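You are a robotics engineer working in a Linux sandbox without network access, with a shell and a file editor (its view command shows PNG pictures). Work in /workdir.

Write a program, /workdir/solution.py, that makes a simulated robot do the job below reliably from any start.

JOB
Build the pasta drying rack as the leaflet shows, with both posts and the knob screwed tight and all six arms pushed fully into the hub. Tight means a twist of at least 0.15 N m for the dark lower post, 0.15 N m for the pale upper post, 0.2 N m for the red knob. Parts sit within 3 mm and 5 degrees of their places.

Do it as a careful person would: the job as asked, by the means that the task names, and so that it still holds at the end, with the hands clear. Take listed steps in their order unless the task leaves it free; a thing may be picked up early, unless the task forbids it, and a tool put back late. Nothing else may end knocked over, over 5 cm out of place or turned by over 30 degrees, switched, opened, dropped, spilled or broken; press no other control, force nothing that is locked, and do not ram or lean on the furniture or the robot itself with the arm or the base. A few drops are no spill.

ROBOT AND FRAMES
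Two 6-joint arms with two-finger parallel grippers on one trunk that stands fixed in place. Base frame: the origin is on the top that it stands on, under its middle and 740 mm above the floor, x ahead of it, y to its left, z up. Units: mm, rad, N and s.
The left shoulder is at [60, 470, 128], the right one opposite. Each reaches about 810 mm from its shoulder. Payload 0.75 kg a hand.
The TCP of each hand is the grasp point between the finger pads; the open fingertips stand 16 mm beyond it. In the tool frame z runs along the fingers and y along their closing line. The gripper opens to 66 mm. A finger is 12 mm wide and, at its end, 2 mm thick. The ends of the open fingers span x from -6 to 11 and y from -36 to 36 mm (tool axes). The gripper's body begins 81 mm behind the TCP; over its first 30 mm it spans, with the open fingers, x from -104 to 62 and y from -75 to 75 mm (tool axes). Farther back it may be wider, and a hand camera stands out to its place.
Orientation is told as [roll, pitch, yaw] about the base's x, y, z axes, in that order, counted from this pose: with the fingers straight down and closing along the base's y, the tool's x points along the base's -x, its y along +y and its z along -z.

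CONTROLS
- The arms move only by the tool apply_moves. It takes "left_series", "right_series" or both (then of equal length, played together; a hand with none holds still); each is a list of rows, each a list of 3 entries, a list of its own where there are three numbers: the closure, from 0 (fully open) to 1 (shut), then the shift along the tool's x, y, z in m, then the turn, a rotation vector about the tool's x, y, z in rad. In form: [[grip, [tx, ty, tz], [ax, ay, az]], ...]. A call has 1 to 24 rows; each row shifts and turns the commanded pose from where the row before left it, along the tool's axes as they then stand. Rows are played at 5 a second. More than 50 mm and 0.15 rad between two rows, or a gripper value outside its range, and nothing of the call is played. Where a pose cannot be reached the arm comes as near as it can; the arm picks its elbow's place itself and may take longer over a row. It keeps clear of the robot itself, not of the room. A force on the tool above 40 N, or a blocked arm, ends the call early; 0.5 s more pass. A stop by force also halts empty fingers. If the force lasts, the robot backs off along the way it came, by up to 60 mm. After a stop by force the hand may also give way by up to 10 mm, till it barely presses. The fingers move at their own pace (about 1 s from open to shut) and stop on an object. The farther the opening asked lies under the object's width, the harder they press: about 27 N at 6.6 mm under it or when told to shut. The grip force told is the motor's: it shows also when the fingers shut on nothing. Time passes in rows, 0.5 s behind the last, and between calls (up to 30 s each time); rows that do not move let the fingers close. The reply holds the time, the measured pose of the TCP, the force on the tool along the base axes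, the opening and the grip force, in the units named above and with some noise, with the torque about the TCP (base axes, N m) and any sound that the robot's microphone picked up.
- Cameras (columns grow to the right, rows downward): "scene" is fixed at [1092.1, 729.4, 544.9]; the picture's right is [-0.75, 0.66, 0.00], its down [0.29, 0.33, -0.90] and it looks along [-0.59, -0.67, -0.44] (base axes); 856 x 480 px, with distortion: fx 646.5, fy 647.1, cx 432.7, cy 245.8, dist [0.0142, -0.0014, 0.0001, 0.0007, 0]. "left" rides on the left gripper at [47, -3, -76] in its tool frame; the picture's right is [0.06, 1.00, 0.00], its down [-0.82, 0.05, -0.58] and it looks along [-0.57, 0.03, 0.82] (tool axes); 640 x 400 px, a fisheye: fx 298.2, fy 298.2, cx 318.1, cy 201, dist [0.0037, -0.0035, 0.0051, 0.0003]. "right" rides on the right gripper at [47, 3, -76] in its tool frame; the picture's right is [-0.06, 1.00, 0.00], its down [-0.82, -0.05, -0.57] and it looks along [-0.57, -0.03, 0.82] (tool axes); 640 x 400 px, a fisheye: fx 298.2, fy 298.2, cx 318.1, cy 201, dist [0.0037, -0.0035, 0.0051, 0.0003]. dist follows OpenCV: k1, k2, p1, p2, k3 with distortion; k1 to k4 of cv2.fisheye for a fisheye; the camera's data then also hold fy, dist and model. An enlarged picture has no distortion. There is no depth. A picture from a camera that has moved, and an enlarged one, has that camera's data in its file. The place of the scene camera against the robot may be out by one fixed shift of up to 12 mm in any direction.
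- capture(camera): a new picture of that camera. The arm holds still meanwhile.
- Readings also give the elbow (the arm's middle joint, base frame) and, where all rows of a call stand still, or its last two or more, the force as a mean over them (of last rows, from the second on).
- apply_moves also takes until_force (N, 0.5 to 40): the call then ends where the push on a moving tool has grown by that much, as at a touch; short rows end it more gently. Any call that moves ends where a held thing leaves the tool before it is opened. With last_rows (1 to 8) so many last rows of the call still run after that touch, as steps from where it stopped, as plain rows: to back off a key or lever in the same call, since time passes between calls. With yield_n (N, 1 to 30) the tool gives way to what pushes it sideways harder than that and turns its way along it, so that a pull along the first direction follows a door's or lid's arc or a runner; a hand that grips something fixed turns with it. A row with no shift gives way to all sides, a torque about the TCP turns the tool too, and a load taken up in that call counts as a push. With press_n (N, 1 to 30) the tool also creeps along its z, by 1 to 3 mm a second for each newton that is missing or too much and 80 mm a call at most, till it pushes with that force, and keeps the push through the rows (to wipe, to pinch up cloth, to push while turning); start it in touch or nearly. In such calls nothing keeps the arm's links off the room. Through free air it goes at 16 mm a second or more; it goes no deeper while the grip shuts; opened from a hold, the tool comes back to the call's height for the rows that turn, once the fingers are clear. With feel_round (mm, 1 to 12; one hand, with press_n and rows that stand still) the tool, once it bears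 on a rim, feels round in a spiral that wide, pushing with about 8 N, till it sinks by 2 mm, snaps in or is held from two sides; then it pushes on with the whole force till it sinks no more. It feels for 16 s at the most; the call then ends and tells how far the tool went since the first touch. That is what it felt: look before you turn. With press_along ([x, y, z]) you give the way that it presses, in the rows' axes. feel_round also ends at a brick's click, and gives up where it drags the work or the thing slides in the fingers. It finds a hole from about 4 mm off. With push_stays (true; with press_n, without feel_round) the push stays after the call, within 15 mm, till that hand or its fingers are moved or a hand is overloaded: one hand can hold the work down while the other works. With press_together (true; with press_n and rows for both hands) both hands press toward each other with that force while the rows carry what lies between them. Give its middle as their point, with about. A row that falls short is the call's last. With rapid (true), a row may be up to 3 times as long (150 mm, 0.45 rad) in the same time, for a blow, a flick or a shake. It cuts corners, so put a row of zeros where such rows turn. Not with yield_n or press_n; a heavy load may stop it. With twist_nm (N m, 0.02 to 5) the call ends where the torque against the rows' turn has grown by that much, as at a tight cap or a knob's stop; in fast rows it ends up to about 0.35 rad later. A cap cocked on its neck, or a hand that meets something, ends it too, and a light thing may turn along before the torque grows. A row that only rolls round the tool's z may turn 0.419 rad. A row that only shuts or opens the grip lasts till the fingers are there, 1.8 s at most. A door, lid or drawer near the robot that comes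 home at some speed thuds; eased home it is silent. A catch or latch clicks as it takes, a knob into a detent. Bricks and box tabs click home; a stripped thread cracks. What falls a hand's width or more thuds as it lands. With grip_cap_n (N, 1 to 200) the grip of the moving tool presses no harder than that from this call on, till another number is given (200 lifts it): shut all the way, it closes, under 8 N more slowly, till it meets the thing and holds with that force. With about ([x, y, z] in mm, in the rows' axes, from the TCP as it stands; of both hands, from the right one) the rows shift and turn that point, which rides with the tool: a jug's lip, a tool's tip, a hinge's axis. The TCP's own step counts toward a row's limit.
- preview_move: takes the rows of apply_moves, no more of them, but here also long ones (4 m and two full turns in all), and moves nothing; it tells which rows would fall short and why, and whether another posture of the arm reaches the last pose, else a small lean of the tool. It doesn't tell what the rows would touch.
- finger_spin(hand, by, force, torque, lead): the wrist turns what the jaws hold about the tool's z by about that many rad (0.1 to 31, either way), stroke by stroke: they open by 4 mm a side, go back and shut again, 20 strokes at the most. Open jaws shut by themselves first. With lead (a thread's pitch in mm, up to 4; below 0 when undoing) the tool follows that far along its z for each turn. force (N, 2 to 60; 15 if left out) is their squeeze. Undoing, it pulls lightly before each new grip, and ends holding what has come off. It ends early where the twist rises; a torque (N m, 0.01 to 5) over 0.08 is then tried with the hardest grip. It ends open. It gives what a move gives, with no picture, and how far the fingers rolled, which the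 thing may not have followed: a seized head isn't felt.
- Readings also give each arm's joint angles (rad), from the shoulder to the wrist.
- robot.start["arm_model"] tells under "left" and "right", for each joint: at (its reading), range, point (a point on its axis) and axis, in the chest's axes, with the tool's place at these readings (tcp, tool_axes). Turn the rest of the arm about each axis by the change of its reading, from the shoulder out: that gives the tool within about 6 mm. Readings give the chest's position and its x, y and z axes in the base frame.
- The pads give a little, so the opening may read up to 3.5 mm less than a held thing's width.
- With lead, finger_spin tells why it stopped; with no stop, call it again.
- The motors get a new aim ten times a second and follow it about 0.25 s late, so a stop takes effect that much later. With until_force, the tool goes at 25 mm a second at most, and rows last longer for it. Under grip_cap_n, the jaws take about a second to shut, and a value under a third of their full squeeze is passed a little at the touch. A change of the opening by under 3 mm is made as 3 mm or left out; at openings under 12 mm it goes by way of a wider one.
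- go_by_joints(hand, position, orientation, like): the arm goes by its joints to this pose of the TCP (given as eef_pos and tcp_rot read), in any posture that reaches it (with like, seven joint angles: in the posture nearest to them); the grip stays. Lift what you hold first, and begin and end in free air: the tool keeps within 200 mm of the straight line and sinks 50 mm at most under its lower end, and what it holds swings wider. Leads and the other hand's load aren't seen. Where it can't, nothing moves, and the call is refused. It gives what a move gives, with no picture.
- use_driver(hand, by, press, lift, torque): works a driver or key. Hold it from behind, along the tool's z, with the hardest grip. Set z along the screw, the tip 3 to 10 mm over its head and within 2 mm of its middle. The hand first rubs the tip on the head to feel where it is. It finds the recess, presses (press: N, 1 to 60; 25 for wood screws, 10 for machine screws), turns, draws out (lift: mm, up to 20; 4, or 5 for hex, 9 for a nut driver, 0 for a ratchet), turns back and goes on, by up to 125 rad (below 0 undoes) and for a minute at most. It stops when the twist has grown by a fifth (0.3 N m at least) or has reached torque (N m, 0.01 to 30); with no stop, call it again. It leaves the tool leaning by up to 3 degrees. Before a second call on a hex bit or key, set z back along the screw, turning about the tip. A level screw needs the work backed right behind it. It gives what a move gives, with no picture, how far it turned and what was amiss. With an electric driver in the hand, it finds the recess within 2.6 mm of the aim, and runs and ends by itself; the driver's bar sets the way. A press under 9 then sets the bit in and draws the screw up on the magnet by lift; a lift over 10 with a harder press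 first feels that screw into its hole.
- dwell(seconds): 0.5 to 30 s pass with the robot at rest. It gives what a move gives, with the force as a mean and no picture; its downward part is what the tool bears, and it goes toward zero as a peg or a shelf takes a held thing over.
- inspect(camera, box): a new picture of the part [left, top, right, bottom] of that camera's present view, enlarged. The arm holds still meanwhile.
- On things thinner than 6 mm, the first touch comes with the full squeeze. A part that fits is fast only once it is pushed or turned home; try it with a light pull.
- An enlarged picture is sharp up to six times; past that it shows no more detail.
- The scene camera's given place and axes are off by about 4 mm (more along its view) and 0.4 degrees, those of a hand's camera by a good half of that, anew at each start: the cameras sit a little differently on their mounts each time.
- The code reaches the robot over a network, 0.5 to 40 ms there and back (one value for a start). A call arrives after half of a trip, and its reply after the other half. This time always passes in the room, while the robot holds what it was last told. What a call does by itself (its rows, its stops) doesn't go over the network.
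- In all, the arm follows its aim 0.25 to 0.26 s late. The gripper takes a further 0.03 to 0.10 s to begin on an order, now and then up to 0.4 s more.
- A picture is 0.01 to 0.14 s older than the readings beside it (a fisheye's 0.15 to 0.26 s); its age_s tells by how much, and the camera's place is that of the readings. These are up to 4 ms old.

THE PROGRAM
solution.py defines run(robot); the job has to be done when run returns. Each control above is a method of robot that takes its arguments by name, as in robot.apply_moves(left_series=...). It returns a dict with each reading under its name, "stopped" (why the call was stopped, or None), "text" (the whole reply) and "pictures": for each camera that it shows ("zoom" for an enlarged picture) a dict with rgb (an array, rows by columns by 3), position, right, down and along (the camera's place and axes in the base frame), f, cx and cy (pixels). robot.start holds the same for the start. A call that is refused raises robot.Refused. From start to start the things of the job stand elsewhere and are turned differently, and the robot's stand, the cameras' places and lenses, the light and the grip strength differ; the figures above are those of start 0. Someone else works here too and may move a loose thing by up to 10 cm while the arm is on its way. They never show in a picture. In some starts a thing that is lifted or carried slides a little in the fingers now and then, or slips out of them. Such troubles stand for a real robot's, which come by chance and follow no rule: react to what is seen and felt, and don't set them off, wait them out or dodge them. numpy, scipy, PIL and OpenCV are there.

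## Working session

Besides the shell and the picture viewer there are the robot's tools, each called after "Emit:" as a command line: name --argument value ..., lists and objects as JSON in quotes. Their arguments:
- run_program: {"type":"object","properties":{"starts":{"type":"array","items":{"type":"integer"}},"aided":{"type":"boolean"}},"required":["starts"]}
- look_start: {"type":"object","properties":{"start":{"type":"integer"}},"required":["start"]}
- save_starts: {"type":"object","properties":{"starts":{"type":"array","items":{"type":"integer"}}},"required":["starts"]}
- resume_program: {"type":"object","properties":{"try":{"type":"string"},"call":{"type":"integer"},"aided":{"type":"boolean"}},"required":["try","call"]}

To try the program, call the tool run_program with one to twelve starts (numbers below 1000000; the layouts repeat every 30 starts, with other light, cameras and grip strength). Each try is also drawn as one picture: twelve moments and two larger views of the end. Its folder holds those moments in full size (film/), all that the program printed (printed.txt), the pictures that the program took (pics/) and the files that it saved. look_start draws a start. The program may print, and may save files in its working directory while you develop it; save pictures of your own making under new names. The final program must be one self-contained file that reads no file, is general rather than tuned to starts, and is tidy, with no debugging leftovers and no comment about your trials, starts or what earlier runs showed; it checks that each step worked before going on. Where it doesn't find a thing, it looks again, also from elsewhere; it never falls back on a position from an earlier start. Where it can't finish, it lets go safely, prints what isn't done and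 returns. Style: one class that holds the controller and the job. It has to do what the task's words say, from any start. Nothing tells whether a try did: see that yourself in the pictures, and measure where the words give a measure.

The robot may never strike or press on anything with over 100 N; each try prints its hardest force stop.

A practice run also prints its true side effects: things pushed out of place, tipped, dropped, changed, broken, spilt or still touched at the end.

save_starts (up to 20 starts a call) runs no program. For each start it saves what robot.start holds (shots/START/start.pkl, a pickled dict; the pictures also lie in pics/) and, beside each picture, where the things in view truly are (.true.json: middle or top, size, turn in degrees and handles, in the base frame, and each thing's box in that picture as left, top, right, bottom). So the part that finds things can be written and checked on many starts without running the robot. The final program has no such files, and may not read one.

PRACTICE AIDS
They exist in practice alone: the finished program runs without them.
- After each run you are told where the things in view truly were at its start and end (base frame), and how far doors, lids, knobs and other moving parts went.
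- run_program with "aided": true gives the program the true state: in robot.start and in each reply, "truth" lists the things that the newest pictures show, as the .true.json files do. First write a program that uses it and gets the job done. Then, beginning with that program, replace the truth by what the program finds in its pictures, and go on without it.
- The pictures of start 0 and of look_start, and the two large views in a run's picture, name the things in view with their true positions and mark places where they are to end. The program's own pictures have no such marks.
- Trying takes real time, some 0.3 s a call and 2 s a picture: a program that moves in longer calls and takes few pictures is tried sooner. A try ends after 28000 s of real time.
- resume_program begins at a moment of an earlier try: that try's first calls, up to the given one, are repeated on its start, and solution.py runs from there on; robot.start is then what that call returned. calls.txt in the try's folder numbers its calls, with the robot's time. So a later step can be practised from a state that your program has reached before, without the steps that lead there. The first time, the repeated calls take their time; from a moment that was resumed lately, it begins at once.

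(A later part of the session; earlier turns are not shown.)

```bash
cd /workdir && ls && wc -l src/*.py
```

```text
exp
pics
runs
scratch
shots
solution.py
src
start0
tools
    87 src/a_head.py
   244 src/b_shapes.py
    99 src/c_views.py
   269 src/d_fit.py
   127 src/e_arm.py
    84 src/f_grasps.py
   102 src/g_find.py
   280 src/k_robot.py
   156 src/l_look.py
   229 src/n_handle.py
   234 src/p_rack.py
   136 src/q_spokes.py
    39 src/r_job.py
  2086 total
```

```bash
cd /workdir && cat src/a_head.py src/b_shapes.py src/e_arm.py src/f_grasps.py
```

```text
"""Builds the pasta drying rack with two soft arms, guided by fitting the parts' outlines to camera pictures."""
from types import SimpleNamespace as Record

import cv2
import numpy as np
from scipy.spatial import cKDTree
from scipy.spatial.transform import Rotation

EX, EY, EZ = np.eye(3)
DOWN = np.diag([-1.0, 1.0, -1.0])
rad = np.radians
norm = np.linalg.norm


# ---------------------------------------------------------------- poses (4 x 4 matrices, mm)

def unit(v):
    return v / (norm(v, axis=-1, keepdims=True) + 1e-12)


def turn(v):
    """Rotation matrix of a rotation vector."""
    angle = float(np.sqrt(v[0] * v[0] + v[1] * v[1] + v[2] * v[2]))
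    if angle < 1e-12:
        return np.eye(3)
    k = np.array([[0, -v[2], v[1]], [v[2], 0, -v[0]], [-v[1], v[0], 0]]) / angle
    return np.eye(3) + np.sin(angle) * k + (1 - np.cos(angle)) * k @ k


def rotvec(r):
    return Rotation.from_matrix(r[:3, :3]).as_rotvec()


def pose(p=(0, 0, 0), r=None):
    t = np.eye(4)
    t[:3, 3] = p
    if r is not None:
        t[:3, :3] = r
    return t


def inv(t):
    return pose(-t[:3, :3].T @ t[:3, 3], t[:3, :3].T)


def apply(t, points):
    return np.asarray(points, float) @ t[:3, :3].T + t[:3, 3]


def shifted(t, d):
    return pose(t[:3, 3] + d, t[:3, :3])


def turned(t, v, about):
    """The pose t turned by the rotation vector v about a point, all in the base frame."""
    r = turn(v)
    return pose(r @ (t[:3, 3] - about) + about, r @ t[:3, :3])


def swing(a, b):
    """The shortest rotation vector that takes direction a to direction b."""
    axis = np.cross(a, b)
    return unit(axis) * np.arctan2(norm(axis), np.dot(a, b))


def frame(z, x):
    """Axes with the given z and an x as near as possible to the given one."""
    z = unit(np.asarray(z, float))
    y = unit(np.cross(z, x))
    return np.column_stack([np.cross(y, z), y, z])


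def heading(angle):
    return np.array([np.cos(angle), np.sin(angle), 0.0])


def azimuth(v):
    return float(np.arctan2(v[1], v[0]))


def wrap(angle, period=2 * np.pi):
    return (angle + period / 2) % period - period / 2


def blend(a, b, s):
    return pose(a[:3, 3] + s * (b[:3, 3] - a[:3, 3]), a[:3, :3] @ turn(s * rotvec(a[:3, :3].T @ b[:3, :3])))


# ---------------------------------------------------------------- the parts' shapes

def stud(base, top):
    return [(3.8, base, "steel"), (3.8, top - 1.0, "steel"), (3.0, top, "steel"), (0, top, "steel")]


def lathe(material, points, tip=()):
    return [(r, z, material) for r, z in points] + list(tip)


# Turned profiles (radius, height, material of the stretch that ends there), bottom to top.
PROFILES = {
    "foot": lathe("marble", [(0, 3), (80, 3), (80, 21.5), (77.5, 24), (3.8, 24)], stud(24, 37)[1:]),
    "dark": lathe("dark", [(0, 0), (17, 0), (17, 15), (14.5, 23), (14.5, 88), (16, 94), (16, 100), (3.8, 100)],
                  stud(100, 113)[1:]),
    "pale": lathe("pale", [(0, 0), (13.5, 0), (13.5, 15), (12, 22), (12, 82), (15, 88), (15, 90), (6, 90), (6, 123),
                           (4.5, 124.5), (3.8, 124.5)], stud(124.5, 137)[1:]),
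    "knob": lathe("red", [(0, 0), (12, 0), (12, 14), (17, 18), (17, 28), (12, 33), (0, 33)]),
    "hub": lathe("dark", [(30, 26), (15, 26), (15, 36), (6.5, 36), (6.5, 30)]),
    "arm": lathe("pale", [(0, -70), (4.9, -70), (6, -68.8), (6, 68.8), (4.9, 70), (0, 70)]),
}
HUB_FLAT, HUB_SIDE, HOLE_Z, HOLE_MOUTH, HOLE_BORE = 30.0, 26.0, 13.0, 7.8, 6.2
HOLES = np.array([heading(rad(60 * k)) for k in range(6)])
TRAY_HALF, TRAY_CORNER, TRAY_RIM, TRAY_FLOOR = np.array([140.0, 110.0]), 16.0, 13.2, 5.0
SPAN = {"foot": (0, 37, 80), "dark": (0, 113, 17), "pale": (0, 137, 15), "knob": (0, 33, 17), "hub": (0, 36, 35),
        "arm": (-70, 70, 6), "tray": (0, TRAY_RIM, 175), "finger": (0, 16, 12), "leaflet": (0, 265, 250)}
THICKNESS = {"foot": 15, "dark": 8, "pale": 6, "knob": 8, "hub": 8, "arm": 4, "tray": 15, "finger": 3, "leaflet": 5}
ROUGHNESS = {"tray": 2.0, "leaflet": 2.5, "foot": 0.3}
NAMES = {"foot": "foot", "dark": "lower post", "pale": "upper post", "hub": "hub", "knob": "knob", "arm": "wooden arm"}
CRADLES_X, CRADLE_Z = (-4, 46, 96), 23.0
LEAFLET_HALF, LEAFLET_DEPTH, LEAFLET_LENGTH, LEAFLET_EDGE = 211.0, 193.0, 302.0, np.array([0, 0, 5.0])
LEAFLET_UP, LEAFLET_OUT = np.array([-0.5, 0, 0.866]), np.array([0.866, 0, 0.5])
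# Cylinders (radius, bottom, top) that together enclose each part.
CYLINDERS = {"foot": [(80, 0, 24), (4, 24, 37)], "dark": [(17, 0, 23), (14.5, 23, 88), (16, 88, 100), (4, 100, 113)],
             "pale": [(13.5, 0, 22), (12, 22, 82), (15, 82, 90), (6, 90, 137)], "knob": [(12, 0, 15), (17, 15, 33)],
             "hub": [(34.6, 0, 26), (15, 26, 36)], "arm": [(6, -70, 70)]}
COLOUR_OF = {"foot": "marble", "dark": "dark", "pale": "pale", "knob": "red", "hub": "dark", "arm": "pale",
             "tray": "blue", "finger": "black", "leaflet": "marble"}
# The corners of a fingertip as its own camera sees them, with y counted from the pad.
FINGERTIP = np.array([(12.9, 8.9, -2.7), (9.6, 1.2, 14.25), (9.35, 0.0, 14.8), (-0.4, 0.0, 14.55), (-6.3, 1.3, -2.7)])


def part(kind, *links):
    """A body at the end of a chain of links. Its tag makes it equal to itself alone."""
    return Record(tag=object(), kind=kind, links=list(links), at=chained(links))


def middle(body):
    low, high, _ = SPAN[body.kind]
    return apply(body.at, [0, 0, (low + high) / 2])


def bound(kind):
    low, high, radius = SPAN[kind]
    return float(np.hypot((high - low) / 2, radius))


def tray_distance(p):
    d = np.abs(p[..., :2]) - TRAY_HALF + TRAY_CORNER
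    return norm(np.maximum(d, 0), axis=-1) + np.minimum(d.max(-1), 0) - TRAY_CORNER


def cylinder_distance(p, radius, low, high):
    d = np.stack([np.hypot(p[..., 0], p[..., 1]) - radius, np.abs(p[..., 2] - (low + high) / 2) - (high - low) / 2], -1)
    return norm(np.maximum(d, 0), axis=-1) + np.minimum(d.max(-1), 0)


def distance(body, points):
    """How far the points lie outside a body, in mm."""
    p = apply(inv(body.at), points)
    x, y, z = np.moveaxis(p, -1, 0)
    if body.kind == "leaflet":
        d = np.stack([(p - LEAFLET_EDGE) @ LEAFLET_OUT, np.abs(y) - LEAFLET_HALF, z - SPAN["leaflet"][1],
                      -x - LEAFLET_DEPTH], -1)
        return norm(np.maximum(d, 0), axis=-1) + np.minimum(d.max(-1), 0)
    if body.kind == "tray":
        edge = tray_distance(p)
        rim = np.hypot(edge + 2, np.maximum(z + 2 - TRAY_RIM, 0)) - 2
        cradles = np.stack([np.abs((np.clip(x, -28, 120) + 29) % 50 - 25) + np.abs(x - np.clip(x, -28, 120)) - 10,
                            np.abs(np.abs(y) - 45) - 4, z - CRADLE_Z], -1)
        peg = cylinder_distance(p - [-90, 55 * np.sign(body.at[1, 3]), 0], 3.5, 0, 20)
        return np.min([rim, np.maximum(edge, z - TRAY_FLOOR), norm(np.maximum(cradles, 0), axis=-1), peg], axis=0)
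    return np.min([cylinder_distance(p, *piece) for piece in CYLINDERS[body.kind]], axis=0)


def skin(kind):
    """Points all over a part, in its own frame."""
    around = np.array([heading(rad(30 * k)) for k in range(12)])
    return np.vstack([around[::1 if radius > 10 else 3] * radius + EZ * z for radius, low, high in CYLINDERS[kind]
                      for z in np.linspace(low, high, int((high - low) / 14) + 2)])


def inside(kind, p, depth):
    """Which points (in the part's own frame) lie that deep within it."""
    z = p[..., 2]
    low, high, _ = SPAN[kind]
    within = (z > low + depth) & (z < high - depth)
    if kind == "tray":
        return within & (tray_distance(p) < -depth) & ((z < TRAY_FLOOR - depth) | (tray_distance(p) > depth - 4))
    r = np.hypot(p[..., 0], p[..., 1])
    if kind == "hub":
        flat = np.abs(p @ HOLES[:3].T).max(-1)
        return within & (r > 6.5 + depth) & (((flat < HUB_FLAT - depth) & (z < HUB_SIDE - depth)) | (r < 15 - depth))
    radii, heights = np.array([row[:2] for row in PROFILES[kind][1:-1]]).T
    heights = heights + 1e-4 * np.arange(len(heights))
    return within & (r < np.minimum(np.interp(z - depth, heights, radii), np.interp(z + depth, heights, radii)) - depth)


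def line_points(a, b, outward, step):
    n = max(1, int(norm(b - a) / step))
    s = (np.arange(n) + 0.5) / n
    return a + s[:, None] * (b - a), np.tile(unit(b - a), (n, 1)), np.tile(outward, (n, 1))


def ring(radius, step):
    n = int(np.clip(2 * np.pi * radius / step, 10, 160))
    a = (np.arange(n) + 0.5) * 2 * np.pi / n
    return np.column_stack([np.cos(a), np.sin(a), 0 * a]), np.column_stack([-np.sin(a), np.cos(a), 0 * a])


def lathe_outline(profile, eye, step):
    rz = np.array([row[:2] for row in profile], float)
    along = unit(np.diff(rz, axis=0))
    normal = np.column_stack([along[:, 1], -along[:, 0]])
    reach, bearing = np.hypot(eye[0], eye[1]), azimuth(eye)
    for i, (nr, nz) in enumerate(normal):
        if nr < 0.3 or norm(rz[i + 1] - rz[i]) < 2.5:
            continue
        c = (nr * rz[i, 0] - nz * (eye[2] - rz[i, 1])) / (nr * reach + 1e-9)
        for side in (-1, 1) if abs(c) < 1 else ():
            e = heading(bearing + side * np.arccos(c))
            ends = [e * r + EZ * z for r, z in rz[i:i + 2]]
            yield *line_points(*ends, e * nr + EZ * nz, step), True, profile[i + 1][2]
    for i in range(1, len(rz) - 1):
        bend = along[i - 1, 0] * along[i, 1] - along[i - 1, 1] * along[i, 0]
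        if rz[i, 0] < 2 or bend <= 0:
            continue
        e, tangent = ring(rz[i, 0], step)
        p = e * rz[i, 0] + EZ * rz[i, 1]
        faces = [e * nr + EZ * nz for nr, nz in normal[i - 1:i + 1]]
        front = [(face * unit(eye - p)).sum(1) for face in faces]
        rim = (front[0] > 0) != (front[1] > 0)
        crease = (np.minimum(*front) > 0.12) & (bend > 0.5)
        for keep, is_rim in ((rim, True), (crease, False)):
            yield p[keep], tangent[keep], (faces[0] + faces[1])[keep], is_rim, profile[i][2]


def hub_outline(eye, step):
    corners = [heading(rad(60 * k - 30)) * HUB_FLAT / np.cos(rad(30)) for k in range(7)]
    front = HOLES @ eye > HUB_FLAT
    top = EZ * HUB_SIDE
    for k in range(6):
        a, b, out = corners[k], corners[k + 1], HOLES[k]
        edges = [(a, b, out - EZ, eye[2] < 0), (a + top, b + top, out + EZ, eye[2] > HUB_SIDE),
                 (a, a + top, out + HOLES[k - 1], front[k - 1])]
        for start, end, outward, other in edges:
            if front[k] or other:
                yield *line_points(start, end, outward, step), bool(front[k] != other), "dark"
        centre = out * HUB_FLAT + EZ * HOLE_Z
        if unit(eye - centre) @ out > 0.3:
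            e, tangent = ring(HOLE_MOUTH, step * 0.7)
            axes = frame(out, EZ)
            yield centre + e @ axes.T * HOLE_MOUTH, tangent @ axes.T, e @ axes.T, False, "dark"


def tray_outline(eye, step):
    """On the far sides the round rim shows against the table, on the near sides the foot of the wall."""
    bead = 2.0
    inner = TRAY_HALF - TRAY_CORNER
    points, outward = [], []
    for k in range(4):
        centre = np.append(inner * [(1, 1), (-1, 1), (-1, -1), (1, -1)][k], 0)
        following = np.append(inner * [(-1, 1), (-1, -1), (1, -1), (1, 1)][k], 0)
        for a in (22, 45, 68):
            outward.append(heading(rad(90 * k + a)))
            points.append(centre)
        side = line_points(centre, following, heading(rad(90 * k + 90)), step * 1.5)
        points += list(side[0])
        outward += list(side[2])
    outward = np.array(outward)
    p = np.array(points) + outward * (TRAY_CORNER - bead) + EZ * (TRAY_RIM - bead)
    tangent = np.cross(EZ, outward)
    normal = unit(np.cross(tangent, eye - p))
    normal *= np.sign((normal * outward).sum(1))[:, None]
    near = normal[:, 2:] < -0.15
    yield np.where(near, p * [1, 1, 0] + outward * 1.3 + EZ * 1.5, p + normal * (bead + 0.4)), tangent, normal, True, "blue"


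def leaflet_outline(step):
    corners = [LEAFLET_EDGE + EY * LEAFLET_HALF * side + LEAFLET_UP * LEAFLET_LENGTH * top
               for side, top in ((-1, 0), (1, 0), (1, 1), (-1, 1))]
    for k, outward in enumerate((-LEAFLET_UP, EY, LEAFLET_UP, -EY)):
        yield *line_points(corners[k], corners[(k + 1) % 4], outward, step), True, "marble"


def finger_outline(step):
    for a, b, outward in zip(FINGERTIP, FINGERTIP[1:], (EX, EZ, EZ - EY, -EX - EY)):
        yield *line_points(a, b, outward, step), True, "black"


def outline(kind, eye, step):
    """Points, tangents and outward directions of the edges that show from eye, all in the part's frame."""
    if kind == "tray":
        pieces = list(tray_outline(eye, step))
    elif kind == "leaflet":
        pieces = list(leaflet_outline(step))
    elif kind == "finger":
        pieces = list(finger_outline(step))
    else:
        pieces = list(lathe_outline(PROFILES[kind], eye, step))
        if kind == "hub":
            pieces += list(hub_outline(eye, step))
    counts = [len(piece[0]) for piece in pieces]
    return Record(point=np.vstack([piece[0] for piece in pieces]), tangent=np.vstack([piece[1] for piece in pieces]),
                  outward=np.vstack([piece[2] for piece in pieces]),
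                  rim=np.repeat([piece[3] for piece in pieces], counts),
                  material=np.repeat([piece[4] for piece in pieces], counts))


def hidden(points, eye, bodies):
    """Which points one of the bodies hides from eye."""
    ray, length = unit(eye - points), norm(eye - points, axis=1)
    result = np.zeros(len(points), bool)
    for body in bodies:
        if body.kind == "leaflet":
            far, near = (apply(inv(body.at), p) - LEAFLET_EDGE for p in (points, eye))
            crossing = far + (near - far) * ((far @ LEAFLET_OUT) / ((far - near) @ LEAFLET_OUT))[:, None]
            result |= ((far @ LEAFLET_OUT * np.sign(near @ LEAFLET_OUT) < -2) & (np.abs(crossing[:, 1]) < LEAFLET_HALF)
                       & (np.abs(crossing @ LEAFLET_UP - LEAFLET_LENGTH / 2) < LEAFLET_LENGTH / 2))
            continue
        centre, radius = middle(body), bound(body.kind) + 1
        nearest = ((centre - points) * ray).sum(1)
        half = np.sqrt(np.maximum(radius ** 2 - ((centre - points) ** 2).sum(1) + nearest ** 2, 0))
        start, end = np.maximum(nearest - half, 0.8), np.minimum(nearest + half, length)
        test = (end > start) & ~result
        if body.kind in ("tray", "finger") or not test.any():
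            continue
        s = np.linspace(0, 1, 48) ** 1.5
        depth = start[test, None] + (end - start)[test, None] * s
        samples = apply(inv(body.at), points[test, None] + ray[test, None] * depth[..., None])
        result[test] = inside(body.kind, samples, 0.25).any(1)
    return result


# ---------------------------------------------------------------- the arms' kinematics

JOINTS = [0, 1, 3, 4, 5, 6]
JOINT_ERROR, JOINT_WANDER = rad([1.0, 1.0, 1.2, 2.5, 2.5, 3.0]), rad([0.08, 0.12, 0.15, 0.2, 0.2, 0.2])


def about_y(a):
    c, s, o = np.cos(a), np.sin(a), np.zeros_like(a)
    return np.stack([c, o, s, o, o + 1, o, -s, o, c], -1).reshape(np.shape(a) + (3, 3))


def about_z(a):
    c, s, o = np.cos(a), np.sin(a), np.zeros_like(a)
    return np.stack([c, -s, o, s, c, o, o, o, o + 1], -1).reshape(np.shape(a) + (3, 3))


def make_arm(name, start):
    """Link lengths and conventions of one arm; joint angles are kept with the right arm's signs."""
    told = start["arm_model"][name]
    point, side = np.array(told["point"]), -np.sign(told["axis"][0][2])
    sign = np.array([-side, 1, 1, -side, 1, -side])
    upper = point[3] - point[1]
    return Record(name=name, side=side, sign=sign, leaflet=None, shoulder=point[1] + start["chest position"],
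                  upper=norm(upper), fore=norm(point[5] - point[3]), hand=norm(told["tcp"] - point[5]),
                  lean=np.arctan2(upper @ heading(sign[0] * told["at"][0]), upper[2]) - told["at"][1],
                  limits=np.sort(np.array(told["range"])[JOINTS] * sign[:, None], axis=1))


def skeleton(arm, q):
    """Elbow, wrist and tool pose at the joint angles q."""
    waist = about_z(q[0])
    elbow = arm.shoulder + waist @ about_y(q[1] + arm.lean)[:, 2] * arm.upper
    forearm = waist @ about_y(q[1] + q[2])
    wrist = elbow + forearm[:, 2] * arm.fore
    axes = forearm @ about_z(q[3]) @ about_y(q[4]) @ about_z(q[5])
    return elbow, wrist, pose(wrist + axes[:, 2] * arm.hand, axes)


def forward(arm, q):
    return skeleton(arm, q)[2]


def jacobian(arm, q):
    """Shift and turn of the tool (base axes) per radian of each joint."""
    elbow, wrist, tool = skeleton(arm, q)
    across = about_z(q[0])[:, 1]
    axes = np.array([EZ, across, across, unit(wrist - elbow), (tool[:3, :3] @ about_z(-q[5]))[:, 1], tool[:3, 2]])
    origins = np.array([arm.shoulder, arm.shoulder, elbow, wrist, wrist, wrist])
    return np.vstack([np.cross(axes, tool[:3, 3] - origins).T, axes.T])


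def inverse(arm, tools):
    """Joint angles (elbow up, wrist bent down) for tool poses, and by how many mm the wrist could reach farther."""
    d = tools[..., :3, 3] - tools[..., :3, 2] * arm.hand - arm.shoulder
    reach = norm(d, axis=-1)
    waist = np.arctan2(d[..., 1], d[..., 0])
    at_shoulder = np.arccos(np.clip((arm.upper ** 2 + reach ** 2 - arm.fore ** 2) / (2 * arm.upper * reach), -1, 1))
    bend = np.arccos(np.clip((reach ** 2 - arm.upper ** 2 - arm.fore ** 2) / (2 * arm.upper * arm.fore), -1, 1))
    shoulder = np.arccos(d[..., 2] / reach) - at_shoulder - arm.lean
    elbow = bend + arm.lean
    r = np.swapaxes(about_z(waist) @ about_y(shoulder + elbow), -1, -2) @ tools[..., :3, :3]
    q = np.stack([waist, shoulder, elbow, np.arctan2(r[..., 1, 2], r[..., 0, 2]), np.arccos(np.clip(r[..., 2, 2], -1, 1)),
                  np.arctan2(r[..., 2, 1], -r[..., 2, 0])], -1)
    return q, arm.upper + arm.fore - reach


# Balls that fill the arm: link (upper arm, forearm, wrist), share of its length, offset to the side, radius.
BONES = np.array([(0, s, side, 20) for s in np.linspace(0.2, 1, 11) for side in (-33, 0, 33)]
                 + [(1, s, side * np.interp(s, (0.2, 0.65), (33, 5)), 20) for s in np.linspace(0.08, 0.56, 7) for side in (-1, 0, 1)]
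                 + [(1, s, 0, 31) for s in np.linspace(0.64, 1, 5)] + [(2, s, 0, 40) for s in (0.33, 0.66, 1)])
BONE_RADII = BONES[:, 3]


def bones(arm, q, tools):
    waist = about_z(q[..., 0])
    elbow = arm.shoulder + (waist @ about_y(q[..., 1] + arm.lean))[..., 2] * arm.upper
    joints = np.stack([arm.shoulder + 0 * elbow, elbow, *(tools[..., :3, 3] - tools[..., :3, 2] * d for d in (arm.hand, 120))], -2)
    index, share = BONES[:, 0].astype(int), BONES[:, 1:2]
    return joints[..., index, :] * (1 - share) + joints[..., index + 1, :] * share + waist[..., None, :, 1] * BONES[:, 2:3]


def joints_for(arm, tools):
    """The readings at which the tool truly has these poses, and how awkward each is (infinite if out of reach)."""
    true, spare = inverse(arm, tools)
    q = true - arm.joints.errors[:6] - arm.joints.errors[6:]
    room = np.minimum(q - arm.limits[:, 0], arm.limits[:, 1] - q).min(-1)
    bend = q[..., 4]
    cost = (np.exp(-np.maximum(spare, 0) / 20) * 3 + np.exp(-np.maximum(room, 0) / 0.2) * 2 + 0.25 * q[..., 3] ** 2
            + 0.05 * q[..., 5] ** 2 + np.exp((0.25 - bend) / 0.2) * 2)
    cost = np.where((spare > 2.5) & (room > 0.05) & (bend > 0.25), cost, np.inf)
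    near = np.isfinite(cost)
    if arm.leaflet is not None:
        gap = (distance(arm.leaflet, bones(arm, true[near], tools[near])) - BONE_RADII).min(-1)
        cost[near] += np.where(gap > 5, 2 * np.exp(-np.maximum(gap, 0) / 12), np.inf)
    return q, cost


def true_pose(arm, q):
    return forward(arm, q + arm.joints.errors[:6] + arm.joints.errors[6:])


def box_points(low, high, step=18.0):
    axes = [np.linspace(a, b, int(np.ceil((b - a) / step)) + 1) for a, b in zip(low, high)]
    grid = np.stack(np.meshgrid(*axes), -1).reshape(-1, 3)
    return grid[(np.isclose(grid, low) | np.isclose(grid, high)).any(1)]


def finger_points():
    """Points over one finger, with y counted from its pad."""
    sections = np.array([(-70, -30, 30, 42), (-40, -29, 29, 33), (-3, -6.5, 13, 9), (15, -0.5, 9.5, 1.5)])
    levels = [(z, *(np.interp(z, sections[:, 0], sections[:, k]) for k in (1, 2, 3)))
              for z in (15, 10, 4, -3, -11, -20, -30, -42, -56)]
    return np.unique(np.vstack([box_points((low, 0, z), (high, thick, z), 14.0) for z, low, high, thick in levels]), axis=0)


FINGER = finger_points()
HOUSING = np.vstack([box_points((-30, -72, -105), (30, 72, -72)), box_points((30, -20, -92), (62, 20, -66)),
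                     box_points((-104, -25, -135), (-40, 25, -85))])


def arm_points(arm, q, opening):
    """Points over the arm and its hand, and the room (mm) that each needs round it."""
    q = q + arm.joints.errors[:6] + arm.joints.errors[6:]
    tool, finger = forward(arm, q), FINGER + EY * opening / 2
    points = np.vstack([apply(tool, np.vstack([finger, finger * [1, -1, 1], HOUSING])), bones(arm, q, tool)])
    return points, np.r_[np.zeros(2 * len(finger)), np.full(len(HOUSING), 7.0), BONE_RADII]

# ---------------------------------------------------------------- ways of holding the parts

# Where a part is gripped: height on its axis, width there, angles between the hand and that axis (degrees), and how far
# toward the fingertips the axis may pass (mm).
SLANTS = (25, 35, 45, 55, 65)
GRIPS = {
    "foot": [(33.5, 8, (10, 20, 30, 40, 50, 57, 63), (11,))],
    "dark": [(96, 32, (0,), (0,)), (60, 29, SLANTS[1:] + (80, 100, 120), (0, 6, 10))],
    "pale": [(111, 12, (0,) + SLANTS, (2, 7, 11)), (44, 24, (55, 65, 75, 90, 105, 120), (2, 7, 11))],
    "knob": [(22, 34, (0,), (0,)), (23, 34, SLANTS + (80, 100), (0, 5, 9)), (6, 24, (115, 125, 135, 145), (9, 11))],
    "hub": [(33.5, 30, (0, 15, 25, 35, 45, 55), (11,)), (13, 60, (125, 140, 155), (3,))],
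    "arm": [(along, 12, (70,) if along > 0 else (110,), (1, 6, 11, 13.5)) for along in (-14, 14)],
}
PAD_X, STEPS = 3.0, 48


def grasps(body):
    """Tool poses in the part's frame, with their widths and costs."""
    up, found = body.at[2, :3], []
    for height, width, angles, depths in GRIPS[body.kind]:
        for angle in angles:
            if width == 2 * HUB_FLAT:
                arounds = rad(np.arange(30, 390, 60))
            elif abs(up[2]) < 0.9 and angle:
                arounds = azimuth(up) + rad(np.arange(-30, 31, 7.5))
            else:
                arounds = rad(np.arange(0, 360, 15))
            for around in arounds:
                z = -np.cos(rad(angle)) * EZ - np.sin(rad(angle)) * heading(around)
                for y in (heading(around + np.pi / 2), heading(around - np.pi / 2))[:2 if angle else 1]:
                    axes = np.column_stack([np.cross(y, z), y, z])
                    if z @ up < -0.42 and abs(y @ up) < 0.4 and (body.kind != "arm" or axes[2, 0] * height > 0):
                        found += [(pose(EZ * height - axes @ [PAD_X * (angle > 0), 0, depth], axes), width,
                                   0.06 * (depth - depths[0]) + 3 * abs(y @ up) + 1.5 * (1 + z @ up)) for depth in depths]
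    return found


def backed(tools, length):
    """The poses drawn back along the fingers."""
    return tools @ pose(-EZ * length)


def lifted(tools, height):
    return pose(EZ * height) @ tools


def spun(at, count=24):
    """A pose turned about its own z in even steps."""
    return np.array([at @ pose(r=turn(EZ * 2 * np.pi * k / count)) for k in range(count)])


def cone(tilt, count=STEPS):
    """Tool poses that grip an upright axis at the origin with that tilt: clockwise from above, for both ways up."""
    z = np.array([np.sin(rad(tilt)), 0, -np.cos(rad(tilt))])
    first = [pose(r=np.column_stack([np.cross(y, z), y, z])) @ pose([-PAD_X * (tilt > 0), 0, -3]) for y in (EY, -EY)]
    return np.array([[pose(r=turn(-EZ * 2 * np.pi * k / count)) @ tool for k in range(count)] for tool in first])


TILTS = np.array([0, 8, 16, 24, 32, 40, 48, 56])
CONES = np.array([cone(tilt) for tilt in TILTS])
# On the finished rack: the height of each part's underside, and of the stud's tip that it goes onto.
SEATS = {"dark": (24.0, 37.0), "pale": (124.0, 137.0), "hub": (214.0, 261.0), "knob": (250.0, 261.0)}
# Where a part is gripped for screwing it: height on it and width.
COLLARS = {"dark": (96.0, 32.0), "pale": (89.0, 30.0), "knob": (23.0, 34.0)}
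# How far over its seat a part comes to rest before it is screwed down.
THREADS = {"dark": 5.6, "pale": 5.6, "hub": 0.0, "knob": 8.1}
PITCH = 1.25


def seat_poses(kind):
    """The poses, in the foot's frame, in which a part may be set on the rack. The hub's holes face the two hands."""
    angles = [40 + 60 * k + off for k in range(6) for off in (-12, 0, 12)] if kind == "hub" else np.arange(0, 360, 7.5)
    return np.array([pose(EZ * (SEATS[kind][0] + THREADS[kind]), turn(EZ * rad(a))) for a in angles])


def ease_at(arm, points):
    """How awkward the handiest grip of an upright axis is at each of the points."""
    tools = np.array([pose(p) for p in points])[:, None, None, None] @ CONES[:, :, ::3]
    return (joints_for(arm, tools)[1].min((2, 3)) + (TILTS / 32) ** 2).min(1)


# The spot on the side of the shut fingers that pushes on a wooden arm's end.
PUSHER = np.array([-5.2, 0.0, 1.0])
```

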